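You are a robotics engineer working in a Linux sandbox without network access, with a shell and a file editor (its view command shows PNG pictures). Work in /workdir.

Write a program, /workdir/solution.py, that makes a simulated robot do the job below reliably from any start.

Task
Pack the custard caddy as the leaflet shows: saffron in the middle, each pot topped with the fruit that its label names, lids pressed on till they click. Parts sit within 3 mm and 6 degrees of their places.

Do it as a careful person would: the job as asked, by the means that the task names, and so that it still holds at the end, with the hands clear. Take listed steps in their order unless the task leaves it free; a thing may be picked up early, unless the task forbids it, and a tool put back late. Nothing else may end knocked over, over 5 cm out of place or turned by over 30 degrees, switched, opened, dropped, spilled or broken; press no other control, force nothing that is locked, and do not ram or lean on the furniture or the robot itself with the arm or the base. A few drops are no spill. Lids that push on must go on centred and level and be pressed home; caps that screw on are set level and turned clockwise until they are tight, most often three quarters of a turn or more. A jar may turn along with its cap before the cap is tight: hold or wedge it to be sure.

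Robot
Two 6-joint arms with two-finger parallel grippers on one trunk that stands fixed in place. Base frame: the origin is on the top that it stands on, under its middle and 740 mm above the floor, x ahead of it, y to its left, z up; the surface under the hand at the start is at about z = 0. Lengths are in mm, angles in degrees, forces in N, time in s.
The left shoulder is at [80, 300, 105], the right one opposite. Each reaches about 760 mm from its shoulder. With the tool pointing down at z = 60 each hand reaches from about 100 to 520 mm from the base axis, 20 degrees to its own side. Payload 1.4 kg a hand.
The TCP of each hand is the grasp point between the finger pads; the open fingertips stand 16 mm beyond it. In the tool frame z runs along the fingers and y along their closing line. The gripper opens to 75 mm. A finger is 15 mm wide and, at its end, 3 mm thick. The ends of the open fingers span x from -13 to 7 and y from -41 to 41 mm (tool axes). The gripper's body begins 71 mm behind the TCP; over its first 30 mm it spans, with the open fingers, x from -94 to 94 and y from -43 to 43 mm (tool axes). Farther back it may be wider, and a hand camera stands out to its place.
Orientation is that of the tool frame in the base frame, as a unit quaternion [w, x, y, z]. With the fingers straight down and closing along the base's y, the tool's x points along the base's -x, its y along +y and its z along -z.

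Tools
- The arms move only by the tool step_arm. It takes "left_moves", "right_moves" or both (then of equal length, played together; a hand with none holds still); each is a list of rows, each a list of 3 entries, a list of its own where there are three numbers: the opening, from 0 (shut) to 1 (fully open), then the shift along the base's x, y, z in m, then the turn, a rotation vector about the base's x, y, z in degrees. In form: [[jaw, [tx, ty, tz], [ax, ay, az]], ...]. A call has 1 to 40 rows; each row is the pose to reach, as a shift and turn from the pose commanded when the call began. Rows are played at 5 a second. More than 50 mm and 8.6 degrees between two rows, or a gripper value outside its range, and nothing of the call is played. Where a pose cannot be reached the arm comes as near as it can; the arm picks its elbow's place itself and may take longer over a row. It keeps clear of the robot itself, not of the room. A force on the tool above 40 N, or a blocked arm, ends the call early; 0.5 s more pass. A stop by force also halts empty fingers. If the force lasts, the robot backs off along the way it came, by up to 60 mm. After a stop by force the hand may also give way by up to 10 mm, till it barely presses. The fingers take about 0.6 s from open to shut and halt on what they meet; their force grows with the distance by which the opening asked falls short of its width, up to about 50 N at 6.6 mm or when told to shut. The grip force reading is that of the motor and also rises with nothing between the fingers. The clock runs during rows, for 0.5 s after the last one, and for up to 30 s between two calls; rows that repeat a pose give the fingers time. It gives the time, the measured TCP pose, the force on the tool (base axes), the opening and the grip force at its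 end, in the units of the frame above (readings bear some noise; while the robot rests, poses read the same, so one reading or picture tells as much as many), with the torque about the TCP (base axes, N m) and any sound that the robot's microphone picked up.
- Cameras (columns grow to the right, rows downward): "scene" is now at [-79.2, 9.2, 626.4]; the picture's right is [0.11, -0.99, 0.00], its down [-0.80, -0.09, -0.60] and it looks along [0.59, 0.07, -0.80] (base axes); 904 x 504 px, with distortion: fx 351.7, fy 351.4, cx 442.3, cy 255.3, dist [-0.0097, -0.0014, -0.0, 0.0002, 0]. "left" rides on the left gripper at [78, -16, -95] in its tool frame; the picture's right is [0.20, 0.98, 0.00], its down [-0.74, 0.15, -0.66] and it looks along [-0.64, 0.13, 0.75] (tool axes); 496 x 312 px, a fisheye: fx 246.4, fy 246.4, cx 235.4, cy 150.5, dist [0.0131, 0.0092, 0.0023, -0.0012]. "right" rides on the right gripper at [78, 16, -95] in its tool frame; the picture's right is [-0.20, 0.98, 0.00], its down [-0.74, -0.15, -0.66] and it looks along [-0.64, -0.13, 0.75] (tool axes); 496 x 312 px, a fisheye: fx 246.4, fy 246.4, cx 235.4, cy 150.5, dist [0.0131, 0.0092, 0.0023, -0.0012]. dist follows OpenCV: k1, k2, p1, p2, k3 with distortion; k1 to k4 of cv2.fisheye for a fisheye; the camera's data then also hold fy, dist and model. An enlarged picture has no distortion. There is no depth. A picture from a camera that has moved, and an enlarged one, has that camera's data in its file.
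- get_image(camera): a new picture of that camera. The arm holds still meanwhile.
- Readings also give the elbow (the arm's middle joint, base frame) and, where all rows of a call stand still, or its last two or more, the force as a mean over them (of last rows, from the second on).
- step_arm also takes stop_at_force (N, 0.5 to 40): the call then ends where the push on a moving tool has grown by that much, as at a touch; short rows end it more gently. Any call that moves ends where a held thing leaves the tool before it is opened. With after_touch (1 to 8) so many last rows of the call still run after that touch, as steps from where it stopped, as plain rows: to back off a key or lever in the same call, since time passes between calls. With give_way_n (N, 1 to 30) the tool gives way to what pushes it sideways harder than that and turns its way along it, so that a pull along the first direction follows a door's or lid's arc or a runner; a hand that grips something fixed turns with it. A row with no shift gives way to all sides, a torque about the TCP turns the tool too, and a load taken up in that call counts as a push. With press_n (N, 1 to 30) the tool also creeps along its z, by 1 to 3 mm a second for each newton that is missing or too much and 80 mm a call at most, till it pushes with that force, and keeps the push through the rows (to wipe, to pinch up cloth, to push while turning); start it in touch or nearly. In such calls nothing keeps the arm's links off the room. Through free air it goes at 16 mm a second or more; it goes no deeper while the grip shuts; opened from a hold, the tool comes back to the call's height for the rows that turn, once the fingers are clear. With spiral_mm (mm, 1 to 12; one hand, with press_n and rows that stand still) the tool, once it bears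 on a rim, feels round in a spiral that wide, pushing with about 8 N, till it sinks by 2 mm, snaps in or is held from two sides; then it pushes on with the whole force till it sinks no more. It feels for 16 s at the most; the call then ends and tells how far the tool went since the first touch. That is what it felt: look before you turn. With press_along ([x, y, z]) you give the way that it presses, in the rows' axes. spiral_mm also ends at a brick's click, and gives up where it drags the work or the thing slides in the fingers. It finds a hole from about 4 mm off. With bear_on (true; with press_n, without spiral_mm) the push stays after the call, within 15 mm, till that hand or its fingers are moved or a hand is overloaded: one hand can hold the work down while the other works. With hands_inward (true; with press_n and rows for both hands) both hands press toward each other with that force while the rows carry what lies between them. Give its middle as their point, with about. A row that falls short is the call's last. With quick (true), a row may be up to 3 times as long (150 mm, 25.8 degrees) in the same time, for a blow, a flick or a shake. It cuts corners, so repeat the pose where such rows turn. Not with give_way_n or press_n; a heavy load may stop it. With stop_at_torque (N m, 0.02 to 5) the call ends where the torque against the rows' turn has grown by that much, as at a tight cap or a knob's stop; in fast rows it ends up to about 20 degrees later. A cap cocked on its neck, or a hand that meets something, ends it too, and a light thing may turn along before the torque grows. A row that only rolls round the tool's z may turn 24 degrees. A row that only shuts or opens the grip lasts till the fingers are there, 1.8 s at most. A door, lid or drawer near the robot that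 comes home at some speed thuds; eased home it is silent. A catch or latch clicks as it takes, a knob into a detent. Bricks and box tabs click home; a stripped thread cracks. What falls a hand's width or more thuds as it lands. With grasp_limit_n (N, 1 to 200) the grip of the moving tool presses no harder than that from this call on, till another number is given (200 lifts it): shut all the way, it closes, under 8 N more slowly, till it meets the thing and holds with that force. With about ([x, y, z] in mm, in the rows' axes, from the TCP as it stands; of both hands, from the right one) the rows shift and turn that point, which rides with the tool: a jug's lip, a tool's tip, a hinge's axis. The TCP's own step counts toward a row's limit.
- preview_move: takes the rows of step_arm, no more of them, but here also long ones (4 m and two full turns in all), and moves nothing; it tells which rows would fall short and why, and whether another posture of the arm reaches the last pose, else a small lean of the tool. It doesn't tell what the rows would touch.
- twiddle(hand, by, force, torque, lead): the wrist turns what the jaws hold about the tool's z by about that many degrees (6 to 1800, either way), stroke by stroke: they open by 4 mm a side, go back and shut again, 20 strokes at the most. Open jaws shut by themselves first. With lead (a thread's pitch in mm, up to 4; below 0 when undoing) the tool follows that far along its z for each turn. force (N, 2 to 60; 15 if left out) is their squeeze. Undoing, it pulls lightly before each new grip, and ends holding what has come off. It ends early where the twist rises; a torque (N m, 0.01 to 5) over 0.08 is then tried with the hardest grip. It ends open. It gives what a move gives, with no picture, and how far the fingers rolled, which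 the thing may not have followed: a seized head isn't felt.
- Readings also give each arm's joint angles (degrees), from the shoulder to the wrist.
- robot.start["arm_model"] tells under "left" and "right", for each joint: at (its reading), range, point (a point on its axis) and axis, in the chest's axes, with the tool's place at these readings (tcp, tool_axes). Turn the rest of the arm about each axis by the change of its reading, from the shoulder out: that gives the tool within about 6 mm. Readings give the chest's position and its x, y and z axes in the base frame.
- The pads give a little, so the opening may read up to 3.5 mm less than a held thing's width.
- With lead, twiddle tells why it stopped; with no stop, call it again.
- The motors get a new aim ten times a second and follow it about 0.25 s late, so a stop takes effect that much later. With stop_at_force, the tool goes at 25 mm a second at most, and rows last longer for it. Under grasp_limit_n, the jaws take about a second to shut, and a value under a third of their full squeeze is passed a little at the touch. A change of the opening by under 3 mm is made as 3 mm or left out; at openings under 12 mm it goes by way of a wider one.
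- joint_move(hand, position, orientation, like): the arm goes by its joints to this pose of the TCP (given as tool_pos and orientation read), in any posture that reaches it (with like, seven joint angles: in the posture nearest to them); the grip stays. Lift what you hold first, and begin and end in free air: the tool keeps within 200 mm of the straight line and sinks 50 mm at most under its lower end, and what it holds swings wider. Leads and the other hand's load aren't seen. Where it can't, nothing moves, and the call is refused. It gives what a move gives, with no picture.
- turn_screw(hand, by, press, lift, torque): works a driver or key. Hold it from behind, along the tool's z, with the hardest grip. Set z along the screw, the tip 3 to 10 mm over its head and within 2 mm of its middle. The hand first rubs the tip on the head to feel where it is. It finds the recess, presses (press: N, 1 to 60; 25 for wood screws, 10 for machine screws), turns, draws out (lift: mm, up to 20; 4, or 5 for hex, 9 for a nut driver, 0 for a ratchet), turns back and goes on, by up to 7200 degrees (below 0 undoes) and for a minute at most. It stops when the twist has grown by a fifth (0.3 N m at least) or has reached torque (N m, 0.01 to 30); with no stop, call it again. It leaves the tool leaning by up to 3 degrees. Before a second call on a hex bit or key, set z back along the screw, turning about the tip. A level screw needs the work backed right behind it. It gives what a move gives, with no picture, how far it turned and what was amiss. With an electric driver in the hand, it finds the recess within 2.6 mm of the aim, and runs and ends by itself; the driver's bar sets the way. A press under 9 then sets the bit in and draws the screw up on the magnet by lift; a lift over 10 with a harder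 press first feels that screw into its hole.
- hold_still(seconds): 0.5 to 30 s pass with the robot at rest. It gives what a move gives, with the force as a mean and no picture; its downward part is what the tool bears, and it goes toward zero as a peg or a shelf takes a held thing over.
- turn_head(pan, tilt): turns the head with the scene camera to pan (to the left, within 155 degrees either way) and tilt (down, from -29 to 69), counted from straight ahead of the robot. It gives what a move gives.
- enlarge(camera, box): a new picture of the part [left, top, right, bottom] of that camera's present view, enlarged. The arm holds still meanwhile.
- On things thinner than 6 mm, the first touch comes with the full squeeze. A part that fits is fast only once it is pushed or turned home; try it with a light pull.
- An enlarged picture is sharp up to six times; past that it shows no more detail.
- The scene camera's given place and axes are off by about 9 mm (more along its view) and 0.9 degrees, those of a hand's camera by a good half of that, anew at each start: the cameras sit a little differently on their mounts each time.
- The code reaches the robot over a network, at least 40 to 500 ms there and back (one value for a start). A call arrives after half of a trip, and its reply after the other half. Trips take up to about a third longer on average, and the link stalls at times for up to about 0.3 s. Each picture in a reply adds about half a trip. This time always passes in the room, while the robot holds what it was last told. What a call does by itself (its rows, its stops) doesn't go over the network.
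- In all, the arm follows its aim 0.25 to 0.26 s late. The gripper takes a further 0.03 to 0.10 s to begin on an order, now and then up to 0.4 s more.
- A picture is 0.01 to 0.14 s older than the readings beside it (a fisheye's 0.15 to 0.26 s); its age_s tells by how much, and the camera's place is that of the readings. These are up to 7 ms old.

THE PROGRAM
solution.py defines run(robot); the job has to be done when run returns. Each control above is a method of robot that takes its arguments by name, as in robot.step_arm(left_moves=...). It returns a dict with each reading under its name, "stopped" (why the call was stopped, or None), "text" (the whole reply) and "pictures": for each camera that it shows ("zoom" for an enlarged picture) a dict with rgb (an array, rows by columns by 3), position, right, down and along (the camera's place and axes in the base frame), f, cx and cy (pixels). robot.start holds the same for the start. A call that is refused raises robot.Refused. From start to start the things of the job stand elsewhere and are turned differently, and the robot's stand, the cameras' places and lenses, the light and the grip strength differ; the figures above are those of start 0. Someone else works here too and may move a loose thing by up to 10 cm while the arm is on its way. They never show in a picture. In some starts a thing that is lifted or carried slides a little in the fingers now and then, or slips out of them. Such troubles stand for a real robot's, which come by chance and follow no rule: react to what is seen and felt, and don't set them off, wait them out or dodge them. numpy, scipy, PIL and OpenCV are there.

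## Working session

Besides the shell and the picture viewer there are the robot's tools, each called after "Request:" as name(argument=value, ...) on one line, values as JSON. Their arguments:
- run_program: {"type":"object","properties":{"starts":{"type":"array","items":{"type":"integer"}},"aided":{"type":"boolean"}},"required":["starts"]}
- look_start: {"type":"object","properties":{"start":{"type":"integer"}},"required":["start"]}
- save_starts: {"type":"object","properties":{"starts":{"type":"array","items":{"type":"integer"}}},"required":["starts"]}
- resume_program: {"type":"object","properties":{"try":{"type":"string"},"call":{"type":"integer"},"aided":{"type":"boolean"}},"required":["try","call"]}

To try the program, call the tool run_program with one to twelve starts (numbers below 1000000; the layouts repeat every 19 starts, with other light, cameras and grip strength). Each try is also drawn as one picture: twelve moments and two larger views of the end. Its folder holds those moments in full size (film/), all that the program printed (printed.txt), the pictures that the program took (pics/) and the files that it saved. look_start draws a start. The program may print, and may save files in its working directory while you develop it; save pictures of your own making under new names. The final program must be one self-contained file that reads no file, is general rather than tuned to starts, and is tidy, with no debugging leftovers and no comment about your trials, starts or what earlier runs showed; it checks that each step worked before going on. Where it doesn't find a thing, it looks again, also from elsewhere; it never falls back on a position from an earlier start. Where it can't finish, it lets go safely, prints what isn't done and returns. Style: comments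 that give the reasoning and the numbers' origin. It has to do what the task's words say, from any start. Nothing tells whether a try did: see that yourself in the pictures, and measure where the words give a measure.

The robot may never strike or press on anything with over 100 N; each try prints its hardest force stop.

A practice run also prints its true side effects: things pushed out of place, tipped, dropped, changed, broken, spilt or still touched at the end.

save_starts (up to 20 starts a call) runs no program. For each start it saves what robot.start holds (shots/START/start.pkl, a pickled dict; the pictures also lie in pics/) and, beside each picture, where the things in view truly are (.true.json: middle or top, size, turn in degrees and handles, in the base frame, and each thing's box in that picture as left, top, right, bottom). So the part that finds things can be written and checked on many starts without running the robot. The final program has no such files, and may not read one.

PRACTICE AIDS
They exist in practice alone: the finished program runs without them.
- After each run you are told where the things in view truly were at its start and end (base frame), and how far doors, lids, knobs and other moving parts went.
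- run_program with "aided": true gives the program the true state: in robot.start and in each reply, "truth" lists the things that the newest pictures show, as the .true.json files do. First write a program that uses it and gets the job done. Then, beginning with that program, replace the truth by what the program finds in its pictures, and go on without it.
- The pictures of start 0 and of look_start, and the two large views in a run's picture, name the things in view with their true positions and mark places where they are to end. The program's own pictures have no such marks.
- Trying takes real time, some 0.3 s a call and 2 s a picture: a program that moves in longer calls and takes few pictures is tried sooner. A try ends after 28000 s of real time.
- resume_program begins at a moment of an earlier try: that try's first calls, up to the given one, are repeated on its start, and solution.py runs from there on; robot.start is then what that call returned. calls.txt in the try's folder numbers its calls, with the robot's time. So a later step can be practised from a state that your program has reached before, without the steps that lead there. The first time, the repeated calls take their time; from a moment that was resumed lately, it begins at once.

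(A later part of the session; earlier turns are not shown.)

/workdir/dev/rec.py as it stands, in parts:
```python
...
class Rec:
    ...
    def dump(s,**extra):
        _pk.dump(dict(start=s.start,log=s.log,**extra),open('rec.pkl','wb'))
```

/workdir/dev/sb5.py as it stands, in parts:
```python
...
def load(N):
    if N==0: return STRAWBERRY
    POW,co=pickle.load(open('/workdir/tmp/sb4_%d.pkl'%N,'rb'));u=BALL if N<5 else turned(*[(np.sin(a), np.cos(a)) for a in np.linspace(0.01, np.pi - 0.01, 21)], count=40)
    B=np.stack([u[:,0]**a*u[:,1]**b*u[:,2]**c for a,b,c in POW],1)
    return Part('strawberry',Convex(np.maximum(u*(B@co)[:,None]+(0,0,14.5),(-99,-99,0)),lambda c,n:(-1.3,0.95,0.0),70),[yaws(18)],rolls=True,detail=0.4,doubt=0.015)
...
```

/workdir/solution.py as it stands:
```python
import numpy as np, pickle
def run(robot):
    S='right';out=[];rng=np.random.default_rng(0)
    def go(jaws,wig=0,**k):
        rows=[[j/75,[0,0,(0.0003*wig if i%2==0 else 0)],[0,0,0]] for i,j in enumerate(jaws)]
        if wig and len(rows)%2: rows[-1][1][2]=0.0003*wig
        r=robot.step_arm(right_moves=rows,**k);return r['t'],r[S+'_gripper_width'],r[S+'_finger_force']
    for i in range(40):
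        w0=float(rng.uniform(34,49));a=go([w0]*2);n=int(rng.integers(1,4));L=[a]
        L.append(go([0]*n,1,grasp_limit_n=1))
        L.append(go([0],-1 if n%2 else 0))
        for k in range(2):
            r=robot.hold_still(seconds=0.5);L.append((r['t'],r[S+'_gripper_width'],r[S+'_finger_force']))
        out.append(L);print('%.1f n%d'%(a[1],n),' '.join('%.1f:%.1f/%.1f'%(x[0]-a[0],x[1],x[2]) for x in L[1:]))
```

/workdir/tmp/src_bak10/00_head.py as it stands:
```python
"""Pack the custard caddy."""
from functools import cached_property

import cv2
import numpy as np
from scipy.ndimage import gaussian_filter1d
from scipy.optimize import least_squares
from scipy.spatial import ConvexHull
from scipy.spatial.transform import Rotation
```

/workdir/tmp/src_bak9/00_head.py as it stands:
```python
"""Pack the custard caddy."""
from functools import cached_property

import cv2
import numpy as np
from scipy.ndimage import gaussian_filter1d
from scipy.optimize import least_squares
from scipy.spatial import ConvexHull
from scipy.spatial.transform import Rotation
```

```bash
cd /workdir && sed -n 1,380p src/90_job.py
```

```text
# ---------------------------------------------------------------------------
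# The job.
# ---------------------------------------------------------------------------

FRUITS = {"apple": APPLE, "banana": BANANA, "strawberry": STRAWBERRY, "grape": GRAPE}
# The leaflet draws the apple's skin and the strawberry's tip toward the caddy's +y.
TURNED_AS_DRAWN = (APPLE, STRAWBERRY)
NEEDED = {TIN: 1, POT: 4, LID: 4, **{fruit: 1 for fruit in FRUITS.values()}}
# The leaflet's steps, in its order.
STAGES = [[(TIN, "middle")], [(POT, well) for well in WELLS],
          [(FRUITS[well], well) for well in WELLS], [(LID, well) for well in WELLS]]
# How far a part may sit beside its place (mm).
TOLERANCE = 3.0
# The robot itself ends a call at 40 N.
PRESS_FORCES = (12, 17, 21, 24, 27, 30, 33, 36)


def log(*a):
    pass


class Load:
    """A thing in the fingers. `grasp` is its pose in the tool's frame, `taken` that at the grip."""

    def __init__(self, thing, hold, grasp, opening):
        self.thing, self.hold, self.grasp, self.taken, self.opening = thing, hold, grasp, grasp, opening


class Job:
    def __init__(self, robot):
        self.robot, self.head = robot, None
        self.arms = [Arm(robot, "left"), Arm(robot, "right")]
        self.caddy, self.fixed, self.loose, self.packed = None, ROBOT_PARTS, [], {}
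        self.bumps, self.silent, self.handled = [], set(), None
        # A picture with nothing usable in it shows up as a failed computation.
        self.troubles = (Trouble, robot.Refused, ValueError, cv2.error)

    # --- what is where ---

    def around(self, *without):
        things = self.fixed + self.loose + [self.caddy] + list(self.packed.values())
        return [t for t in things if t is not None and t not in without]

    @property
    def boards(self):
        return [t for t in self.fixed if t.shape is Board]

    def caddy_shape(self):
        return Caddy([well for part, well in self.packed if part in (TIN, POT)])

    def seat(self, part, well):
        return self.caddy.pose @ seat_in_caddy(part, well)

    def near_seat(self, thing, well):
        return norm(thing.pose[:3, 3] - self.seat(thing.shape, well)[:3, 3]) < 5

    def over_caddy(self, thing):
        return Caddy.solid.beside(self.caddy.own(thing.middle)) < 1

    def move_caddy(self, T):
        for thing in filter(self.over_caddy, self.loose):
            thing.pose = T @ inv(self.caddy.pose) @ thing.pose
        self.caddy = Thing(Caddy, T)
        for (part, well), thing in self.packed.items():
            thing.pose = self.seat(part, well)

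    def hide_packed(self, view):
        for thing in self.packed.values():
            view.hide(thing.outline, 1.5)
        return view

    def missing(self, part):
        return NEEDED.get(part, 1) - sum(thing.shape is part for thing in self.around())

    def sweep(self, view, margin):
        """Adds the missing parts that a top view shows beside the known things."""
        for thing in self.around(*ROBOT_PARTS, *self.boards):
            view.hide(thing.cloud, margin)
        self.loose += find_large(POT, self.missing(POT), view, custard_map(view), self.boards)
        self.loose += find_small(list(filter(self.missing, (TIN, *FRUITS.values(), LEMON))), view, self.boards)
        self.loose += find_large(LID, self.missing(LID), view, lid_map(view), self.boards)

    def survey(self):
        """Finds everything anew with the scene camera; only what is known to lie on the caddy is kept."""
        self.head = self.head or Head(self.robot)
        tiles = self.head.tiles()
        self.move_caddy(self.head.find_caddy(tiles, self.caddy_shape(), [self.caddy.pose] if self.caddy else []))
        view = self.head.overview(tiles)
        leaflet = find_leaflet(view, self.caddy.pose)
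        for thing in leaflet:
            view.hide(thing.cloud, 6)
        self.fixed = ROBOT_PARTS + leaflet + find_boards(view)
        self.loose = list(filter(self.over_caddy, self.loose))
        self.sweep(view, 2)
        # Of two things that touch in the picture, the second shows once the first is known.
        if any(map(self.missing, NEEDED)):
            self.sweep(view, 2)
        log("survey", self)

    def scan(self, arm, place, radius, distances, earlier=(), sought=None):
        """A View of a place from above, less the known things.

        A part may lie on the caddy and its pots, though. These are shown unless a pot is still
        to come, for which they would be mistaken.
        """
        self.look_down_on(arm, place, distances, earlier)
        if Caddy.solid.beside(self.caddy.own(place)) < 30:
            self.follow_caddy(arm)
        wide, view = arm.look(place + ring(300, 0)), arm.look(place + ring(radius, 0))
        wide.hide(self.caddy.cloud)
        view.plain, view.white = False, wide.white
        pots = [thing for thing in self.packed.values() if thing.shape is POT]
        view.screens = [self.caddy] + pots * (len(pots) == len(WELLS))
        for thing in self.around(*ROBOT_PARTS, *self.boards, *view.screens, sought):
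            view.hide(thing.outline, 2)
        return view

    @property
    def supports(self):
        return self.boards + [self.caddy] + list(self.packed.values())

    def pinpoint(self, thing):
        """Measures a find from two sides, however it may lie. A false one doesn't fit both views in one place."""
        part, arm, views, pairs = thing.shape, self.arms[int(thing.middle[1] < 0)], [], []
        for _ in range(2):
            views.append(self.scan(arm, thing.middle, 70, [220, 260], views, thing))
        for view, other in (views, views[::-1]):
            as_found = fit(part, thing.pose, view, part.leeway(thing.pose, 5, 10), tries=3)
            for first in [as_found] + hunt(part, view, thing.middle, 24, self.supports, 200)[:25]:
                # The other view mostly tells how far away it is.
                second = fit(part, first.pose, other, part.leeway(first.pose, (1.5, 1.5, 5), 5, view.camera[:3, :3]))
                sunk = max(lift_needed(part, second.pose, self.supports) - 5, 0)
                pairs.append((np.sqrt(merit(view, part, first) * merit(other, part, second)) / (1 + sunk / 10), second.pose))
        value, T = max(pairs, key=lambda pair: pair[0])
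        log("pinpoint", views, thing, value, T)
        thing.pose = T
        # True parts come to 0.4 or more, false ones to 0.3 at most.
        if value < 0.34:
            self.loose.remove(thing)

    def pinpoint_new(self, known):
        for thing in [t for t in self.loose if t.shape in NEEDED]:
            if not any(other.shape is thing.shape and norm(other.middle - thing.middle) < 12 for other in known):
                self.pinpoint(thing)

    def search(self):
        """Seeks what is missing with the hands' cameras: where it was last, on the caddy, then all over the table."""
        places = [self.handled.middle] if self.handled else []
        places += [self.caddy.middle + side * Y for side in (-20, 20)]
        places += [np.array([x, y, 0]) for y, x in zip(*grid([-90, -290, -490, 90, 290, 490], [230, 450]))]
        for place in places:
            if not any(map(self.missing, NEEDED)):
                break
            arm = self.arms[int(place[1] < self.caddy.middle[1])]
            view, known = self.scan(arm, place * [1, 1, 0] + 30 * UP, 160, [300, 340]), list(self.loose)
            self.sweep(top_view([view]), 8)
            log("search", self, view)
            self.pinpoint_new(known)
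            for part in filter(self.missing, NEEDED):
                tried = []
                for found in hunt(part, view, place, 130, self.supports, 1200 if part is LID else 400):
                    thing = Thing(part, found.pose)
                    if len(tried) == 3 or merit(view, part, found) < 0.2 or not self.missing(part):
                        break
                    if all(norm(thing.middle - middle) > 25 for middle in tried):
                        log("fallen", view, thing, found, place)
                        tried.append(thing.middle)
                        self.loose.append(thing)
                        self.pinpoint(thing)

    def sight_caddy(self, arm, shift, turn, tries=2):
        """The caddy as this arm's camera sees it now, past what is packed and what is held."""
        T = self.caddy.pose
        view = self.hide_packed(arm.look(place_of(T, block((-110, -115, CADDY_TOP), (110, 110, CADDY_TOP + 0.1), 30))))
        for thing in self.loose:
            view.hide(thing.outline, 1.5)
        # Before its calibration an arm can be 45 mm out.
        for guesses in (T, shifted(T, np.vstack([ring(8 + 2 * shift, 0, 6), ring(12 + 4 * shift, 0, 10)]))):
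            found = fit(self.caddy_shape(), guesses, view, freedom(shift, turn, lever=view.eye - T[:3, 3]), tries)
            log("caddy", view, self.caddy_shape(), found, T)
            if found.score > 0.45:
                return found.pose
        raise Trouble("the caddy isn't where it was")

    def follow_caddy(self, arm):
        """Takes the caddy to be where the hand sees it, so that the arm's own errors cancel."""
        self.move_caddy(self.sight_caddy(arm, 2, 0.6))

    def calibrate(self, arm):
        """Finds the camera's place from the fingers, and the arm's errors from eight views of the caddy."""
        view = arm.look(place_of(arm.tool, finger_points(arm.opening)[:72]))
        view.camera, view.hidden = np.eye(4), 0 * view.hidden
        guess = inv(arm.model.mount)
        fingers = fit(Fingers(arm.opening), guess, view, freedom(6, 0.5, lever=-guess[:3, 3]), tries=4)
        sightings = []
        while len(sightings) < 8:
            tools = outlooks(arm.model, self.caddy.middle, [240, 320], self.around(), 39)
            tools = tools[tools[:, 2, 3] > 130]
            joints = arm.model.joints_for(tools)
            # Each view is as unlike the earlier ones as can be; the inner joints count for more.
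            novelty = [norm((joints - q) * [2, 1.5, 1.5, 1, 1, 0.5]) for q, _ in sightings]
            self.travel(arm, tools[np.argmax(np.min(novelty, 0) if novelty else arm.model.slack(tools))])
            seen = self.sight_caddy(arm, *((8, 3, 4) if len(sightings) < 2 else (3, 0.8)))
            sightings.append((arm.q, self.caddy.pose @ inv(seen) @ arm.camera))
            arm.model = arm.model.calibrated(sightings, fingers if fingers.score > 0.5 else None)
        arm.calibrated = True
        log("calibrated", arm, fingers, sightings)

    # --- getting about ---

    def check(self, arm, went_through):
        """After a move: the load is still there, and nothing stopped the arm."""
        load = arm.load
        if load:
            load.thing.pose = arm.tool @ load.grasp
            if arm.opening < load.opening - 6 or (arm.lost_hold and not went_through):
                # Fingers that haven't shut may still cradle it, so they go on as if they held it.
                load.opening = arm.opening
                if arm.opening < 3:
                    arm.load = None
                    self.loose.remove(load.thing)
                log("slip", arm, load)
                raise Trouble("the %s slipped in the fingers" % load.thing.shape.name)
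        if not went_through:
            raise Trouble("the %s arm was stopped: %s" % (arm.side, arm.reply["stopped"] or "something is in its way"))

    def go(self, arm, joints):
        points, held = hand_points(max(arm.jaw, arm.opening), arm.model.mount), arm.load and arm.load.thing
        if held:
            points = np.vstack([points, place_of(arm.load.grasp, held.shape.solid.cloud)])
        path = way_between(arm.model, arm.q, joints, points, self.around(held))
        if path is None:
            raise Trouble("the %s arm finds no free way" % arm.side)
        self.check(arm, arm.follow(path, CARRY_PACE if held else FREE_PACE))

    def travel(self, arm, tool):
        for other in self.arms:
            if other is not arm:
                self.park(other)
        self.go(arm, arm.model.joints_for(tool))

    def park(self, arm):
        if abs(arm.q - REST[arm.side]).max() > 4 * DEG:
            self.go(arm, REST[arm.side])

    # --- measuring parts with a hand's camera ---

    def look_at(self, arm, thing, margin):
        """A close View. The hand's shadow spoils the hues, so any change of colour counts as an edge."""
        view = arm.look(thing.middle + BALL * (norm(thing.shape.solid.half[1:]) + margin))
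        view.plain, view.screens = False, [self.caddy] if thing.pose[2, 3] < CADDY_TOP + 30 else []
        return view

    def inspect(self, arm, thing, wide, any_way_round=True):
        """Measures a loose thing, searching more widely if it has to. Its height is known the better over the caddy."""
        part, (height, doubt) = thing.shape, (0.5, 0.03) if self.over_caddy(thing) else (2.0, None)
        view = self.look_at(arm, thing, 22 if wide else 8)
        guesses = thing.pose[None]
        if wide and any_way_round and not self.over_caddy(thing):
            rests = part.rests[:1] if part.spins and tilt_of(thing.pose) < 45 * DEG else part.rests
            guesses = np.concatenate([guesses, resting_guesses(part, view, thing.middle, self.boards, rests)])
            view.plain = True
        shift, turn = (4, 8) if wide else (1.5, 3)
        fits = [fit(part, T, view, part.lying_leeway(T, shift, turn, height), 2, doubt) for T in guesses]
        found = max(fits, key=lambda f: f.score * f.shown + (part is STRAWBERRY and tip_merit(view, f.pose, thing.pose)))
        log("inspect", view, part, found, thing.pose)
        if found.is_real(view) and (wide or found.score > 0.45):
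            thing.pose = found.pose
        elif not wide:
            self.inspect(arm, thing, True, False)
        else:
            self.loose.remove(thing)
            raise Trouble("the %s isn't where it was" % part.name)

    def check_grasp(self, arm):
        """Measures how the held part sits in the fingers: as it did before, unless it is seen to have slid."""
        load, part = arm.load, arm.load.thing.shape
        view = self.look_at(arm, load.thing, 7)
        guess, axes = arm.tool @ load.taken, arm.tool[:3, :3]
        shape = part
        if part in (BANANA, LID):
            shape = Squeezed(part, load.taken[1, :3], min((arm.opening + 0.5) / load.hold.width, 1))
        found = fit(shape, guess, view, part.leeway(guess, (0.7, 0.7, 0.7), (1, 2.5, 1.5), axes), tries=2)
        slid = fit(shape, guess, view, part.leeway(guess, (3, 1.5, 5), (2, 8, 4), axes), tries=4)
        log("slid", found.score, slid.score)
        if slid.score > found.score + 0.1 and slid.is_real(view):
            found, load.taken = slid, inv(arm.tool) @ slid.pose
        log("in hand", view, part, found, guess, shape)
        if not found.is_real(view):
            raise Trouble("the %s doesn't sit in the fingers as it should" % part.name)
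        load.thing.pose, load.grasp = found.pose, inv(arm.tool) @ found.pose

    def home_in(self, arm, look, wanted, within):
        """Corrects until a picture from that very place agrees as well; false if the hand is blocked."""
        for _ in range(4):
            if not arm.settle(wanted(), within):
                return False
            look()
            if arm.miss(wanted()) < 1.3 * within:
                break
        return True

    # --- taking a part ---

    def plan(self, thing, well):
        """The first hold that can be made to work, keeping off places where the fingers were stopped if it can."""
        part = thing.shape
        for bumps in [self.bumps] + [[]] * bool(self.bumps):
            for hold in HOLDS[part]:
                for any_spin in (False, True) if part in TURNED_AS_DRAWN else (True,):
                    goal = Goal(self.seat(part, well), any_spin, True)
                    move = plan(self.arms, thing, hold, goal, self.around(thing) + bumps)
                    if move.cost < np.inf:
                        return move
        return move

    def approach(self, thing, well, move):
        """Looks at a thing from the planned side and thinks again, until the plan stands."""
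        for _ in range(3):
            arm = move.arm
            arm.jaw = move.hold.opening
            tools = np.array([backed(thing.pose @ move.grip, d) for d in np.linspace(LOOK_FAR, LOOK_NEAR, 5)])
            room = clearance(tools, hand_points(arm.jaw, arm.model.mount), self.around(thing))
            room = np.minimum(room, own_room(arm.model, tools, hand_points(arm.jaw, arm.model.mount)))
            self.travel(arm, next(iter(tools[(arm.model.slack(tools) > 0) & (room > 5)]), tools[-1]))
            self.inspect(arm, thing, True)
            move = self.plan(thing, well)
            if move.cost == np.inf or (
                    move.arm is arm and norm(step_between(arm.tool, thing.pose @ move.grip)[3:]) < 30 * DEG):
                break
        return move

    def grip(self, arm, thing, hold):
        """Shuts the fingers, which pushes the part to the middle between them."""
        arm.set_jaw(0, grasp_limit_n=hold.force)
        log("gripped", arm, thing)
        if not -7 < arm.opening - hold.width < 4:
            arm.set_jaw(hold.width + hold.play)
            raise Trouble("the fingers missed the %s" % thing.shape.name)
        grasp = inv(arm.tool) @ thing.pose
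        arm.load = Load(thing, hold, shifted(grasp, -Y * place_of(grasp, hold.height * UP)[1]), arm.opening)

    def take(self, thing, move):
        arm, hold, part = move.arm, move.hold, thing.shape
        planned = inv(pose(p=thing.middle)) @ thing.pose @ move.grip

        def tool():
            # A round fruit's heading is only roughly seen, so the hand keeps to the planned one.
            return shifted(planned, thing.middle) if part.rolls else thing.pose @ move.grip

        def look():
            self.inspect(arm, thing, False)

        arm.jaw = hold.opening
        self.travel(arm, backed(tool(), LOOK_NEAR))
        if self.over_caddy(thing):
            self.follow_caddy(arm)
        look()
        # Aim with the fingertips just short of the part, so that the last stretch is a short one.
        overlap = FINGERTIP - place_of(inv(move.grip), part.hull.cloud)[:, 2].min()
        if not (arm.settle(backed(tool(), min(overlap + 4, LOOK_NEAR)), 1.5 if hold is HOLDS[part][0] else 1.0)
                and arm.glide(tool()) and not (arm.strained and arm.miss(tool()) > 4)
                and self.home_in(arm, look, tool, 1.8)):
            self.bumps += [Thing(Bump, arm.tool @ pose(p=(0, side * (arm.opening / 2 + 2), FINGERTIP))) for side in (-1, 1)]
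            # Drawn together, fingers that were pushed against something come free without carrying it off.
            arm.set_jaw(hold.width + 3, grasp_limit_n=6)
            raise Trouble("something is in the fingers' way at the %s" % part.name)
        log("before grip", arm, tool(), thing)
        self.grip(arm, thing, hold)
        self.check(arm, arm.rise(LIFT))
        self.check_grasp(arm)
        self.bumps = []

    def nudge(self, thing):
        """Pushes a thing that is too hemmed in for a grip toward free room."""
        found = way_to_nudge(self.arms, thing, self.around(thing))
        log("nudge", found and (found[0].side, found[2]))
        if found:
```

```bash
cd /workdir && sed -n 380,740p src/90_job.py
```

```text
        if found:
            arm, tool, push = found
            beside = shifted(tool, -thing.middle)
            self.travel(arm, shifted(tool, LIFT * UP))
            if self.over_caddy(thing):
                self.follow_caddy(arm)
            self.inspect(arm, thing, False)
            arm.set_jaw(0, grasp_limit_n=10)
            tool = shifted(beside, thing.middle)
            if arm.settle(shifted(tool, (LIFT - 15) * UP), 1.0) and arm.glide(tool) and arm.miss(tool) < 4:
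                arm.glide(shifted(tool, push), stop_at_force=6)

    # --- leaving it ---

    def leaving_pose(self, arm, goal):
        T = way_to_leave(arm.model, arm.load, goal, self.around(arm.load.thing))
        if T is None:
            raise Trouble("the %s can't be put there from this grip" % arm.load.thing.shape.name)
        return T

    def let_go(self, arm):
        """Fingers that can't open freely are wedged, and would carry the work off: they try higher up."""
        load = arm.load
        for _ in range(3):
            arm.set_jaw(max(load.opening, load.hold.width) + load.hold.play)
            log("opened", arm.opening - arm.jaw)
            if arm.opening > arm.jaw - 1.2:
                break
            arm.set_jaw(0)
            arm.rise(4)
        else:
            arm.set_jaw(load.hold.width + 2)
        arm.load = None

    def set_down(self, arm, goal):
        load, T = arm.load, self.leaving_pose(arm, goal)
        self.travel(arm, shifted(T, 25 * UP) @ inv(load.grasp))
        # If it meets the table early and slides in the fingers, it is down all the same.
        arm.glide(T @ inv(load.grasp))
        self.let_go(arm)
        load.thing.pose = goal.pose if load.thing.shape.spins or tilt_of(inv(goal.pose) @ T) > DEG else T
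        self.check(arm, arm.rise(LIFT))

    def release_height(self, load, seat):
        """The least at which the opened fingers miss the pot even if the hand sinks by 2.5 mm.

        A round fruit that fell even that far would roll, so it is always let go at its lowest.
        """
        heights = load.hold.drop + np.arange(0, 8, 0.5)
        tools = shifted(seat, (heights - 2.5)[:, None] * UP) @ inv(load.grasp)
        clear = clearance(tools, finger_points(load.hold.width + load.hold.play), self.packed.values()) > 1
        return heights[0 if load.thing.shape.rolls else np.argmax(clear) if clear.any() else -1]

    def lay_fruit(self, arm, well, seat):
        """Nothing guides a fruit. It is measured as it lies between the opened fingers, and shifted if need be."""
        fruit, hold = arm.load.thing, arm.load.hold

        def tool():
            # The apple's weight lies toward its skin, and as it lands it slides that way by an eighth of its fall.
            return self.caddy.pose @ seat @ pose(p=drop * (UP - Y / 8 * (fruit.shape is APPLE))) @ inv(arm.load.grasp)

        for tries_left in (3, 2, 1, 0):
            drop = self.release_height(arm.load, self.caddy.pose @ seat)
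            self.check(arm, arm.glide(shifted(tool(), UP)))
            self.check(arm, self.home_in(arm, lambda: self.follow_caddy(arm), tool, 0.9))
            log("down", arm, tool(), drop)
            self.let_go(arm)
            beside = self.misplacement(arm, fruit, well)[0]
            # To hold again, the tips have to reach about to the middle; past the middle of a round fruit.
            above_middle = place_of(arm.tool, FINGERTIP * UP)[2] - fruit.middle[2]
            if not (1.9 < beside < 5 and above_middle < (-1 if fruit.shape.rolls else 2) and tries_left):
                return
            self.grip(arm, fruit, hold)

    def insert(self, arm, well, any_spin):
        """Brings the load over its seat, aims from two heights, lowers it and lets go."""
        load, part = arm.load, arm.load.thing.shape
        seat = inv(self.caddy.pose) @ self.leaving_pose(arm, Goal(self.seat(part, well), any_spin, True))
        # How far above its seat the part first meets something. A lid has to pass over the fruit, too.
        entry = {TIN: WELL_DEPTH, POT: WELL_DEPTH, LID: RIM - SHOULDER}.get(part, RIM - CUSTARD_TOP)
        hover = entry + (34 if part is LID else 15)

        def tool(height):
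            return shifted(self.caddy.pose @ seat, height * UP) @ inv(load.grasp)

        def aim():
            self.check_grasp(arm)
            self.follow_caddy(arm)
            self.leaving_pose(arm, Goal(self.caddy.pose @ seat, False, True))

        self.travel(arm, tool(hover))
        for _ in range(3):
            aim()
            self.check(arm, arm.glide(tool(entry + 4)))
            aim()
            if part in FRUITS.values():
                self.lay_fruit(arm, well, seat)
                break
            self.check(arm, arm.settle(tool(entry + 3), 1.0))
            log("above", arm, tool(entry + 3), "")
            self.check(arm, arm.glide(tool(load.hold.drop)))
            log("down", arm, tool(load.hold.drop), "")
            if arm.tool[2, 3] < tool(min(entry - 2, 5))[2, 3]:
                self.let_go(arm)
                break
            self.check(arm, arm.rise(entry + 10))
        else:
            raise Trouble("the %s won't go in" % part.name)
        self.check(arm, arm.rise(LIFT))

    def look_down_on(self, arm, point, distances, earlier=()):
        """Takes the hand to where it sees a point from as high above as it can, 35 degrees off any earlier views."""
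        tools = outlooks(arm.model, point, distances, self.around(), 20, 20 * DEG)
        if len(tools):
            sights = unit((tools @ arm.model.mount)[:, :3, 3] - point)
            worth = np.arcsin(sights[:, 2]) - 0.15 * norm(step_between(arm.tool, tools)[:, 3:])
            for view in earlier:
                worth += 3 * np.minimum(norm(sights - unit(view.eye - point)), 35 * DEG)
            self.travel(arm, tools[np.argmax(worth)])

    def misplacement(self, arm, thing, well):
        """How far a part that was just left lies beside its seat and above it, and its tilt; infinite if unseen."""
        part = thing.shape
        self.follow_caddy(arm)
        seat = self.seat(part, well)
        guess = thing.pose = standing(*seat[:3, 3], yaw_of(thing.pose))
        view = self.look_at(arm, thing, 12)
        if part in FRUITS.values():
            # It lies at a known height, which tells its distance better than its size does.
            found = fit(part, guess, view, part.leeway(guess, (2, 2, 0.3), (1, 1, 12)), tries=4, doubt=0.03)
        else:
            found = fit(part, guess, view, part.leeway(guess, (0.6, 0.6, 1.5), 0.7), tries=3)
        astray = fit(part, guess, view, part.leeway(guess, 3.5, 7), tries=5)
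        log("slid", found.score, astray.score)
        found = astray if astray.score > found.score + 0.1 else found
        log("placed", view, part, found, guess)
        if not found.is_real(view):
            return np.full(3, np.inf)
        thing.pose = found.pose
        offset = thing.middle - place_of(seat, part.solid.middle)
        return norm(offset[:2]), offset[2], tilt_of(inv(seat) @ found.pose)

    def press(self, arm, lid):
        """Presses a lid with the shut fingers' tips on the middle of its top; true if it has clicked."""
        axes = tool_axes(*grid(HEADINGS * DEG, np.arange(-30, 46, 7.5) * DEG))
        # A leaning finger touches with the lower corner of its tip.
        corner = np.where(axes[:, 2, :1] < -0.05, 6, np.where(axes[:, 2, :1] > 0.05, -7, 0)) * X + FINGERTIP * UP
        tools = pose(axes, place_of(lid.pose, 2 * LID.solid.middle) - (axes @ corner[..., None])[..., 0])
        cost = effort(arm.model, tools, 0, self.around(lid), strict=False)
        tool = tools[np.argmin(cost + norm(step_between(arm.tool, tools)[:, 3:]))]
        self.travel(arm, shifted(tool, 14 * UP))
        arm.set_jaw(0, grasp_limit_n=10)
        arm.settle(shifted(tool, 5 * UP), 1.5)
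        self.check(arm, arm.glide(tool))
        log("above", arm, tool, "")
        arm.press(PRESS_FORCES)
        log("pressed", arm.clicked, arm.reply["stopped"] or "")
        self.check(arm, arm.rise(LIFT + 15))
        return any(a.clicked for a in self.arms)

    def sits_right(self, arm, thing, well, allowed):
        """Is a part down and level, within `allowed` of its seat? None if it isn't seen there."""
        beside, above, tilt = self.misplacement(arm, thing, well)
        return None if beside == np.inf else bool(beside <= allowed and above <= 4 and tilt <= 5 * DEG)

    def finish(self, arm, thing, well, refusals):
        """Checks a part that was left at its seat, and presses it if it's a lid. Is it home?"""
        part, allowed = thing.shape, TOLERANCE
        if part in FRUITS.values():
            # The error in measuring is kept back, less of it with each try; the other parts' seats centre them.
            allowed -= max(1.0 - 0.2 * refusals, 0.3)
            self.look_down_on(arm, place_of(self.seat(part, well), part.solid.middle), [170, 200])
        if part is LID and any(a.clicked for a in self.arms):
            # It has caught as it was set on, so it needs no look, only the press.
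            thing.pose = self.seat(part, well)
        elif not self.sits_right(arm, thing, well, allowed):
            return False
        if part is not LID or self.press(arm, thing) or self.press(arm, thing):
            self.silent.discard(well)
            return True
        # A lid that stays silent is set on anew once; after that it is left, and reported at the end.
        again = well in self.silent
        self.silent.add(well)
        return again

    def pack(self, part, well):
        """Brings a part to its seat; false if none of its kind can be gripped as things stand."""
        refusals = 0
        for _ in range(8):
            things = [t for t in self.loose if t.shape is part]
            choices = [(self.plan(t, well), t) for t in list(filter(self.over_caddy, things)) or things]
            if not choices:
                raise Trouble("no %s is in sight" % part.name)
            move, thing = min(choices, key=lambda c: c[0].cost)
            self.handled = thing
            if move.cost == np.inf:
                return False
            log("plan", part, well, move, thing)
            move = self.approach(thing, well, move)
            if move.cost == np.inf:
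                continue
            # Seen from this side, a part may turn out to be at its seat already.
            home = self.near_seat(thing, well) and not refusals and self.finish(move.arm, thing, well, refusals)
            if not home:
                self.take(thing, move)
                if not move.goal.final:
                    self.set_down(move.arm, move.goal)
                    continue
                self.insert(move.arm, well, move.goal.any_spin)
                home = self.finish(move.arm, thing, well, refusals)
            if home:
                self.count_in(thing, well)
                return True
            refusals += 1
        raise Trouble("the %s doesn't come to sit right" % part.name)

    def recheck(self):
        """Whatever went wrong may have shifted a part that has nothing packed on top of it yet."""
        for part, well in [step for stage in STAGES[2::-1] for step in stage if step in self.packed]:
            thing = self.packed[part, well]
            if any(w == well and other.middle[2] > thing.middle[2] for (_, w), other in self.packed.items()):
                continue
            column = thing.middle + np.arange(0, 80, 10)[:, None] * UP
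            fallen = [other for other in self.loose if other.distance(column).min() < 8]
            if fallen:
                # It can't be seen now. A fruit counts as loose until whatever has hit it is cleared away.
                if part in FRUITS.values() and not self.near_seat(fallen[0], well):
                    self.loose.append(self.packed.pop((part, well)))
                continue
            arm = self.arms[int(thing.middle[1] < 0)]
            self.look_down_on(arm, thing.middle, [170, 200])
            self.loose.append(self.packed.pop((part, well)))
            right = self.sits_right(arm, thing, well, TOLERANCE - 0.3)
            if right:
                self.count_in(thing, well)
            elif right is None:
                self.loose.remove(thing)

    def clear_away(self, thing, well):
        """Takes a part off the caddy that lies there before its turn; false if it can't be gripped."""
        self.handled = thing
        move = self.plan(thing, well)
        if move.cost < np.inf:
            log("plan", thing.shape, "aside", move, thing)
            move = self.approach(thing, well, move)
        if move.cost < np.inf:
            self.take(thing, move)
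            self.put_aside(move.arm)
        return move.cost < np.inf

    def count_in(self, thing, well):
        self.loose.remove(thing)
        self.packed[thing.shape, well] = thing
        self.move_caddy(self.caddy.pose)
        for arm in self.arms:
            arm.clicked = False

    def stages(self):
        """What is left to do, stage by stage."""
        stages = [[step for step in stage if step not in self.packed] for stage in STAGES]
        return [stage for stage in stages if stage]

    def put_aside(self, arm):
        """Sets the load down on the nearest free spot that works, upright or else as it is held."""
        thing = arm.load.thing
        rests, R = thing.shape.rests, thing.pose[:3, :3]
        levelled = least_turn(R @ rests[np.argmax(rests[:, 2] @ R[2]), 2], UP) @ R
        for attitude, any_spin in ((UPRIGHT, True), (levelled, False)):
            for spot in free_spots(self.around(thing), thing.middle):
                try:
                    return self.set_down(arm, Goal(resting(thing.shape, attitude, spot), any_spin))
                except Trouble:
                    if not arm.load:
                        raise
        self.lower_in_place(arm)

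    def lower_in_place(self, arm):
        thing = arm.load.thing
        thing.pose = shifted(thing.pose, lift_needed(thing.shape, thing.pose, self.boards + [self.caddy]) * UP)
        arm.glide(thing.pose @ inv(arm.load.grasp), stop_at_force=8)
        self.let_go(arm)
        arm.rise(2 * LIFT)

    def withdraw(self, arm):
        """Takes a hand up clear of all things, and out of the way once it has set down what it holds."""
        if abs(arm.q - REST[arm.side]).max() > 4 * DEG:
            arm.rise(max(130 - arm.tool[2, 3], 0) + 1)
        if arm.load:
            self.check(arm, True)
            self.put_aside(arm)
        self.park(arm)

    def clear_hands(self):
        for arm in self.arms:
            self.withdraw(arm)

    def pack_all(self):
        """Within a stage the wells farthest from the arm that usually serves come first, to save reaching over."""
        while self.stages():
            stage, *later = self.stages()
            foot = FOOT["left" if stage[0][0] is POT else "right"]
            stage.sort(key=lambda step: -norm((self.seat(*step)[:3, 3] - foot)[:2]))
            strays = [(thing, well) for steps in later for part, well in steps for thing in self.loose
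                      if thing.shape is part and self.over_caddy(thing)
                      and not any(self.near_seat(thing, other) for other in WELLS)]
            if not (any(self.clear_away(*stray) for stray in strays) or any(self.pack(*step) for step in stage)):
                self.nudge(self.handled)
                raise Trouble("the %s can't be gripped where it lies" % self.handled.shape.name)

    def work(self):
        """Starts afresh from a new survey after any trouble, for as long as that brings the job on."""
        fruitless = 0
        while fruitless < 6:
            done = len(self.packed)
            try:
                self.clear_hands()
                # Nothing is taken for granted about the thing that gave the trouble.
                known = self.loose = [thing for thing in self.loose if thing is not self.handled]
                self.survey()
                for arm in self.arms:
                    if not arm.calibrated:
                        self.calibrate(arm)
                self.pinpoint_new(known if self.handled else self.loose)
                self.search()
                self.recheck()
                self.search()
                self.pack_all()
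                self.clear_hands()
                return
            except self.troubles as trouble:
                log("TROUBLE", trouble)
                print("Starting afresh: %s." % trouble)
                fruitless = 0 if len(self.packed) > done else fruitless + 1
        self.give_up()

    def give_up(self):
        """Leaves nothing in the hands, and the hands out of the way if they can get there."""
        for arm in self.arms:
            for step in (self.put_aside, self.lower_in_place, self.withdraw):
                try:
                    if arm.load or step == self.withdraw:
                        step(arm)
                except self.troubles as trouble:
                    print("While giving up: %s." % trouble)

    def report(self):
        left = ["the %s at the %s well" % (part.name, well) for stage in self.stages() for part, well in stage]
        left += ["the click of the %s pot's lid" % well for well in sorted(self.silent)]
        print("Not done: %s." % ", ".join(left) if left else "The caddy is packed.")


def run(robot):
    job = Job(robot)
    job.work()
    job.report()
```

```bash
cd /workdir && cat src/80_plan.py src/00_head.py
```

```text
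# ---------------------------------------------------------------------------
# Choosing a hand, a grip and where to set a part down. Costs have no unit; an
# easy carry costs about 4.
# ---------------------------------------------------------------------------

FINGERTIP = 16.5
# How far back from a grip the hand looks at a part, and how far it rises afterwards.
LOOK_FAR, LOOK_NEAR, LIFT = 95.0, 48.0, 40.0
RELAY_COST = 9.0
# How far a thing is pushed when it lies too close to others for a grip.
NUDGE = 15.0
HEADINGS, LEANS = np.arange(0, 360, 15), np.arange(-180, 180, 7.5)
# On the table a part may be let go this far from level (degrees): all of them then rock back.
TILTS = np.arange(-4, 5) * 7.5


def backed(tool, distance):
    return tool @ pose(p=-distance * UP)


def tilt_cost(degrees):
    return (degrees / 7.5) ** 2


def effort(model, tools, opening, things, taking=False, strict=True, least_room=1.2):
    """A cost for each tool pose, infinite where the hand can't work.

    It grows with the lean of the hand, with the slope of the closing line, near the joints'
    limits and near other things. The hand leaves straight up; when `taking` it comes in along
    its fingers. Plans are `strict`, which leaves a reserve for how the grip turns out.
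    """
    shape, tools = tools.shape[:-2], tools.reshape(-1, 4, 4)
    cost = np.full(len(tools), np.inf)
    lean, slope = np.pi - tilt_of(tools), abs(np.arcsin(tools[:, 2, 1]))
    k = np.flatnonzero((lean < (53 if strict else 65) * DEG) & (slope < 37 * DEG))
    if len(k):
        way = [tools[k], shifted(tools[k], 20 * UP), shifted(tools[k], LIFT * UP)]
        way = np.array(way + [backed(tools[k], d) for d in (20, LOOK_NEAR) if taking])
        slack = model.slack(way).min(0) + (0 if strict else 3 * DEG)
        k, way, slack = k[slack > 0], way[:, slack > 0], slack[slack > 0]
    if len(k):
        points = hand_points(opening, model.mount)
        room = np.minimum(clearance(way, points, things), own_room(model, way, points)).min(0)
        cost[k] = np.where(room > least_room, (lean[k] / (24 * DEG)) ** 2 + (slope[k] / (12 * DEG)) ** 2
                           + 3 * np.exp(-slack / (7 * DEG)) + 8 * np.exp(-room / 3.5), np.inf)
    return cost.reshape(shape)


class Hold:
    """A way to hold a part, with its grips (tool poses in the part's frame) by heading and lean.

    The fingers close on `width` with `force`, around the point `height` up the part's axis,
    and their tips reach `reach` past it. They come in `spare` wider than the part, and open by
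    `play` to let it go, `drop` above its seat.
    """

    def __init__(self, part, spare, raised, least_room, width, force, height, reach, play, drop, headings=HEADINGS):
        self.width, self.force, self.play, self.drop, self.least_room = width, force, play, drop, least_room
        self.height, self.opening = height, min(width + spare, FULL_OPENING)
        self.allowed = np.isin(HEADINGS, headings)
        axes = tool_axes(HEADINGS[:, None] * DEG, LEANS * DEG)
        # From the side the part is gripped about its middle, from below as far past that.
        middle = part.solid.middle[2]
        point = (middle + (height + raised - middle) * np.cos(LEANS * DEG))[:, None] * UP
        self.grips = pose(axes, point - (FINGERTIP - reach) * axes[..., 2])

    def taking(self, model, T, things):
        cost = np.full(self.grips.shape[:2], np.inf)
        cost[self.allowed] = effort(model, T @ self.grips[self.allowed], self.opening, things,
                                    taking=True, least_room=self.least_room)
        return cost

    def leaving(self, model, goal, things):
        tools = shifted(goal.pose, self.drop * UP * goal.final) @ self.grips
        cost = effort(model, tools, self.width + self.play, things)
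        if goal.any_spin:
            cost = np.broadcast_to(cost.min(0), cost.shape)
        if not goal.final:
            cost = np.min([np.roll(cost, round(tilt / 7.5), 1) + tilt_cost(tilt) for tilt in TILTS], 0)
        return cost


def holds(part, *sizes):
    """The usual hold first; for tight places, fingers nearly shut, higher up, and at last brushing."""
    return [Hold(part, *fit_in, *sizes)
            for fit_in in ((20, 0, 1.2), (8, 0, 1.2), (8, 3, 1.2), (8, 6, 1.2), (6, 3, -1.5))]


# Fruit dents from 7 N on, the banana first, and the fingers pass a low limit by up to 4.5 N as they
# touch. At 15 N a lid goes 3 mm out of round. The apple is best taken by its flat ends; across, only
# friction holds it. Pots and tin are pushed a little past their seats, which the soft arm takes up.
#                     width, force, height, reach, play, drop
HOLDS = {TIN: holds(TIN, 36, 20, 33, 7, 12, -1.5),
         POT: holds(POT, 56, 20, 37, 12, 12, -1.5),
         LID: holds(LID, 59, 4, 16, 10, 10, 2.5),
         BANANA: holds(BANANA, 29, 1, 10, 4.5, 4.5, 1.5),
         GRAPE: holds(GRAPE, 23, 3, 11, 5.5, 7, 1),
         STRAWBERRY: holds(STRAWBERRY, 30, 3, 14.5, 5.5, 5, 1),
         APPLE: sorted(holds(APPLE, 36, 3, 11.5, 3, 6, 5, (90, 270)) + holds(APPLE, 22, 3, 7, 3, 7, 1.5, (0, 180)),
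                       key=lambda hold: hold.least_room < 0)}


class Goal:
    """Where a part is to be left: its seat if `final`, else a stop on the way."""

    def __init__(self, T, any_spin, final=False):
        self.pose, self.any_spin, self.final = T, any_spin, final


class Move:
    """One carry; its cost includes that of the carries that have to follow."""

    def __init__(self, cost=np.inf, arm=None, hold=None, grip=None, goal=None):
        self.cost, self.arm, self.hold, self.grip, self.goal = cost, arm, hold, grip, goal

    def __lt__(self, other):
        return self.cost < other.cost


def free_spots(things, near):
    """A few flat places with room for a part and a hand, the nearest first."""
    x, y = grid(np.arange(180.0, 481, 15), np.arange(-480.0, 481, 15))
    spots, room = np.stack([x, y, 0 * x], 1), np.full(len(x), np.inf)
    for thing in things:
        if thing.shape is Board:
            beyond = Board.solid.beside(thing.own(spots))
            spots[beyond < 0, 2] = 2 * Board.solid.half[2]
            room = np.minimum(room, abs(beyond) + 20)
        else:
            room = np.minimum(room, thing.distance(spots + 5 * UP))
    chosen = []
    for k in np.argsort(norm(spots - near) + 3 * np.maximum(75 - room, 0)):
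        if room[k] > 52 and len(chosen) < 6 and all(norm(spots[k] - s) > 90 for s in chosen):
            chosen.append(spots[k])
    return chosen


def plan(arms, thing, hold, seat, things):
    """The best next Move that brings a thing to its seat, or nearer to that.

    Set down on the way, a part can be stood up, turned, gripped anew or handed to the other
    arm. Where it can't be stood up at once, it is first laid on its side in a better direction.
    """
    part, options = thing.shape, []

    def offer(goal, further):
        options.append((goal, [further + hold.leaving(arm.model, goal, things) for arm in arms]))

    def taking(T):
        return [hold.taking(arm.model, T, things) for arm in arms]

    def best(costs):
        totals = [(a + b, arm, goal) for goal, leaving in options for a, b, arm in zip(costs, leaving, arms)]
        total, arm, goal = min(totals, key=lambda t: t[0].min())
        return Move(total.min(), arm, hold, hold.grips.reshape(-1, 4, 4)[np.argmin(total)], goal)

    # Of grips that are about as good, the one nearest to how the hand stands is taken.
    first = [cost + 0.5 * norm(step_between(arm.tool, thing.pose @ hold.grips)[..., 3:])
             for cost, arm in zip(taking(thing.pose), arms)]
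    if np.min(first) == np.inf:
        return Move()
    offer(seat, 0.0)
    spots = free_spots(things, (thing.middle + 2 * seat.pose[:3, 3]) / 3)
    stages = [(UPRIGHT[None] if seat.any_spin else yaws(8), RELAY_COST + 3)]
    if tilt_of(thing.pose) > 45 * DEG:
        stages.append((yaws(8, ON_SIDE), np.inf))
    for attitudes, good_enough in stages:
        if best(first).cost < good_enough:
            break
        for stop in [T for spot in spots for T in resting(part, attitudes, spot)]:
            further = RELAY_COST + best(taking(stop)).cost
            if further + 1 < best(first).cost:
                offer(Goal(stop, seat.any_spin), further)
    return best(first)


def way_to_leave(model, load, goal, things):
    """The pose in which to leave a held part at a goal, given how it sits in the fingers."""
    part, hold = load.thing.shape, load.hold
    spins = np.arange(0, 360, 5) if goal.any_spin else np.array([0] if goal.final else [-10, 0, 10])
    poses, more = goal.pose @ pose(rot_about(UP, spins * DEG)), 0.0
    if not goal.final:
        lowest = place_of(goal.pose, part.hull.cloud)[:, 2].min()
        spot = np.r_[place_of(goal.pose, part.solid.middle)[:2], lowest]
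        closing = (poses @ inv(load.grasp))[:, :3, 1]
        poses = resting(part, rot(TILTS[:, None, None] * DEG * closing) @ poses[:, :3, :3], spot)
        more = tilt_cost(TILTS)[:, None]
    # If the fingers come down on the caddy a little early, the part slides in the rest of the way.
    tools = shifted(poses, max(hold.drop, 3) * UP * goal.final) @ inv(load.grasp)
    cost = more + effort(model, tools, hold.width + hold.play, things, strict=False, least_room=-1.5)
    return poses.reshape(-1, 4, 4)[np.argmin(cost)] if cost.min() < np.inf else None


def way_to_nudge(arms, thing, things):
    """An arm, a pose for its shut fingers behind a thing, and a level push that gives the thing more room."""
    cloud, best, least = thing.outline, None, np.inf
    pushes = ring(NUDGE, 0)
    rooms = clearances(pose(p=np.linspace(0, 1, 4)[:, None, None] * pushes), cloud, things)
    free = np.all(rooms > np.minimum(rooms[:, :1], 0) - 1.5, (0, 1))
    gains = np.sum(np.exp(-rooms[:, 0] / 10) - np.exp(-rooms[:, -1] / 10), 0)
    for push, gain in zip(pushes[free], gains[free]):
        turn, lean = grid(np.arange(0, 360, 90) * DEG, np.arange(-30, 31, 15) * DEG)
        axes = tool_axes(np.arctan2(push[1], push[0]) + turn, lean)
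        # Pushed low down a thing slides; higher up it may tip, but the fingers find room more easily.
        for share in (0.35, 0.6, 0.8):
            height = cloud[:, 2].min() + share * np.ptp(cloud[:, 2])
            behind = np.max((thing.middle - cloud[cloud[:, 2] > height - 4]) @ unit(push))
            tip = np.r_[thing.middle[:2], height] - (behind + 7) * unit(push)
            tools = pose(axes, tip - FINGERTIP * axes[..., 2])
            for arm in arms:
                cost = effort(arm.model, tools, 0, things + [thing], strict=False, least_room=0.5)
                cost += effort(arm.model, shifted(tools, 1.3 * push), 0, things, strict=False) + 8 * share - 15 * gain
                if cost.min() < least:
                    best, least = (arm, tools[np.argmin(cost)], 1.3 * push), cost.min()
    return best
"""Pack the custard caddy."""
from functools import cached_property

import cv2
import numpy as np
from numpy.polynomial.polynomial import polyval2d
from scipy.ndimage import gaussian_filter1d
from scipy.optimize import least_squares
from scipy.spatial import ConvexHull
from scipy.spatial.transform import Rotation
```

```bash
cd /workdir && cat > dev/gripx.py <<'EOF'
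import numpy as np, pickle
def run(robot):
    S=SIDE;out=[];rng=np.random.default_rng(SEED)
    def go(jaws,wig=0,**k):
        rows=[[j/75,[0,0,0.0003*wig],[0,0,0]] for i,j in enumerate(jaws)]
        r=robot.step_arm(**{S+'_moves':rows},**k);return r['t'],r[S+'_gripper_width'],r[S+'_finger_force'],r['stopped']
    for L,T,N in VARIANTS:
        rows=[]
        for i in range(N):
            w0=float(rng.uniform(*W0));a=go([w0]*2)
            b=go([w0]+[T]*3,0,grasp_limit_n=L)
            c=go([T]*6,1 if i%2 else -1)
            rows.append((a[1],b[0]-a[0],b[1],b[2],c[1],c[2],bool(c[3] or b[3])))
            if c[1]<LOW: print('LOW at',i,np.round(rows[-1],1))
        R=np.array(rows,float);out.append(R)
        q=lambda v:np.round(np.percentile(v,[0,5,25,50,75,95,100]),1).tolist()
        print('L',L,'T',T,'w',q(R[:,2]),'f',q(R[:,3]));print('   later w',q(R[:,4]),'f',q(R[:,5]),'stops',R[:,6].sum(),'bites later',(R[:,2]-R[:,4]>1).sum())
    go([45]*2)
    pickle.dump(out,open('gripx.pkl','wb'))
EOF
(echo "SIDE='right';SEED=1;W0=(36,49);LOW=23.3;VARIANTS=[(1,26,100),(3,26,100)]"; cat dev/gripx.py) > solution.py; ls runs | tail -8; grep -n "gripped" runs/039_start245/trace.txt | head -20
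```

```text
041_start245
042_start245
043_start245
044_start245
045_start248
046_start248
047_start248
048_start248
25:69 gripped w 34.8 f 20.6
40:96 gripped w 55.5 f 18.5
55:119 gripped w 55.2 f 20.5
70:144 gripped w 55.2 f 18.9
85:168 gripped w 55.5 f 19.3
100:201 gripped w 35.4 f 6.8
119:232 gripped w 35.4 f 6.6
136:257 gripped w 30.3 f 3.8
153:286 gripped w 23.7 f 0.4
169:328 gripped w 24.6 f 3.8
259:527 gripped w 24.9 f 0.0
```

Request:
resume_program(try="045_start248", call=451)

```text
start 248: the program ran to its end; ended at 1790 s after 601 calls; force stops 0; side effects: fc banana broken; picture: runs/049_start248/film.png
truly, at the start (base frame, mm): custard caddy middle [317.0, -100.0, 15.0], turned -90.0 degrees; saffron tin middle [234.0, 286.0, 30.0], turned -171.0 degrees; custard pot middle [177.0, 111.0, 32.0], turned 10.0 degrees; custard pot middle [289.0, 169.0, 37.0], turned 169.0 degrees; custard pot middle [160.0, 211.0, 27.0], turned 101.0 degrees; custard pot middle [368.0, 171.0, 37.0], turned 90.0 degrees; ripe strawberry middle [147.0, -181.0, 14.0], turned 153.0 degrees; seedless grape middle [161.0, -249.0, 11.0], turned 36.0 degrees; apple piece middle [238.0, -302.0, 21.0], turned -143.0 degrees; banana slice middle [235.0, 34.0, 13.0], turned 9.0 degrees; dome lid middle [262.0, -424.0, 32.0], turned 98.0 degrees; dome lid middle [297.0, -576.0, 27.0], turned 19.0 degrees; dome lid middle [373.0, -417.0, 32.0], turned 87.0 degrees; dome lid middle [390.0, -500.0, 32.0], turned -113.0 degrees; pot board middle [318.0, 175.0, 5.0], turned -90.0 degrees; lid board middle [323.0, -419.0, 5.0], turned -93.0 degrees
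truly, at the end (base frame, mm): custard caddy middle [318.0, -100.0, 15.0], turned -90.0 degrees; saffron tin middle [319.0, -100.0, 31.0], turned 99.0 degrees; custard pot middle [371.0, -150.0, 38.0], turned 157.0 degrees; custard pot middle [369.0, -50.0, 38.0], turned -176.0 degrees; custard pot middle [270.0, -49.0, 38.0], turned -55.0 degrees; custard pot middle [269.0, -150.0, 38.0], turned 10.0 degrees; ripe strawberry middle [270.0, -50.0, 69.0], turned -88.0 degrees; seedless grape middle [270.0, -150.0, 66.0], turned 158.0 degrees; apple piece middle [370.0, -50.0, 66.0], turned -90.0 degrees; banana slice middle [382.0, -103.0, 37.0], turned 124.0 degrees; dome lid middle [297.0, -576.0, 27.0], turned 19.0 degrees; dome lid middle [373.0, -417.0, 32.0], turned 87.0 degrees; caddy leaflet middle [562.0, -98.0, 133.0], turned -90.0 degrees; lemon wedge middle [318.0, 83.0, 20.0], turned 175.0 degrees; pot board middle [318.0, 175.0, 5.0], turned -90.0 degrees; lid board middle [323.0, -419.0, 5.0], turned -93.0 degrees
L 1 T 26 w [19.6, 24.3, 24.7, 25.6, 26.6, 26.7, 27.6] f [0.0, 0.0, 0.0, 0.1, 0.3, 1.1, 18.5]
   later w [24.2, 24.4, 24.8, 25.6, 26.6, 26.7, 27.6] f [0.0, 0.0, 0.0, 0.1, 0.3, 0.9, 1.6] stops 1.0 bites later 0
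L 3 T 26 w [24.3, 24.6, 25.0, 25.9, 26.7, 27.0, 27.0] f [0.0, 0.0, 0.0, 0.1, 0.1, 0.6, 0.9]
   later w [24.3, 24.6, 25.0, 25.9, 26.7, 27.0, 27.0] f [0.0, 0.0, 0.0, 0.1, 0.1, 0.3, 1.0] stops 0.0 bites later 0
```

```bash
cd /workdir && python3 -c "
import pickle,numpy as np
np.set_printoptions(precision=1,suppress=True,linewidth=150)
o=pickle.load(open('runs/049_start248/gripx.pkl','rb'))
print(o[0][:25]); i=np.argmin(o[0][:,2]); print(i); print(o[0][max(i-3,0):i+5])
"; head -8 runs/049_start248/calls.txt | cut -c1-250
```

```text
[[42.9  2.1 27.   1.1 27.   1.3  0. ]
 [48.1  2.7 26.5  1.8 26.5  1.5  0. ]
 [37.4  2.  27.6  0.8 27.6  0.5  0. ]
 [48.6  2.6 26.8  1.5 26.8  1.3  0. ]
 [39.8  1.9 27.   1.7 27.   0.9  0. ]
 [41.1  2.8 19.6 18.5 26.   0.   1. ]
 [47.1  2.4 26.   0.1 26.   0.1  0. ]
 [41.   2.2 25.1  0.  25.1  0.3  0. ]
 [43.2  2.9 24.3  0.6 24.3  0.3  0. ]
 [36.3  1.7 26.3  0.1 26.3  0.2  0. ]
 [46.3  2.6 24.4  0.4 24.4  0.9  0. ]
 [43.4  2.4 24.4  1.  24.4  0.5  0. ]
 [40.4  2.2 24.4  0.2 24.4  0.6  0. ]
 [46.5  2.6 24.6  0.5 24.6  0.1  0. ]
 [39.6  1.9 26.7  0.  26.7  0.1  0. ]
 [41.6  2.  26.7  0.1 26.7  0.1  0. ]
 [37.6  2.  24.6  0.1 24.6  0.7  0. ]
 [41.6  2.4 25.6  0.  25.6  0.   0. ]
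 [38.6  1.9 26.7  0.1 26.7  0.1  0. ]
 [39.6  1.9 26.7  0.1 26.7  0.   0. ]
 [45.6  2.4 26.7  0.1 26.7  0.1  0. ]
 [39.6  2.  26.7  0.2 26.7  0.1  0. ]
 [42.6  2.2 26.7  0.1 26.7  0.1  0. ]
 [48.6  2.5 26.7  0.1 26.7  0.   0. ]
 [48.6  2.5 26.7  0.1 26.7  0.2  0. ]]
5
[[37.4  2.  27.6  0.8 27.6  0.5  0. ]
 [48.6  2.6 26.8  1.5 26.8  1.3  0. ]
 [39.8  1.9 27.   1.7 27.   0.9  0. ]
 [41.1  2.8 19.6 18.5 26.   0.   1. ]
 [47.1  2.4 26.   0.1 26.   0.1  0. ]
 [41.   2.2 25.1  0.  25.1  0.3  0. ]
 [43.2  2.9 24.3  0.6 24.3  0.3  0. ]
 [36.3  1.7 26.3  0.1 26.3  0.2  0. ]]
1 1.6 s step_arm
2 4.1 s step_arm
3 5.7 s step_arm
4 8.3 s step_arm
5 9.6 s turn_head
6 9.6 s get_image
7 9.7 s enlarge
8 9.8 s enlarge
```

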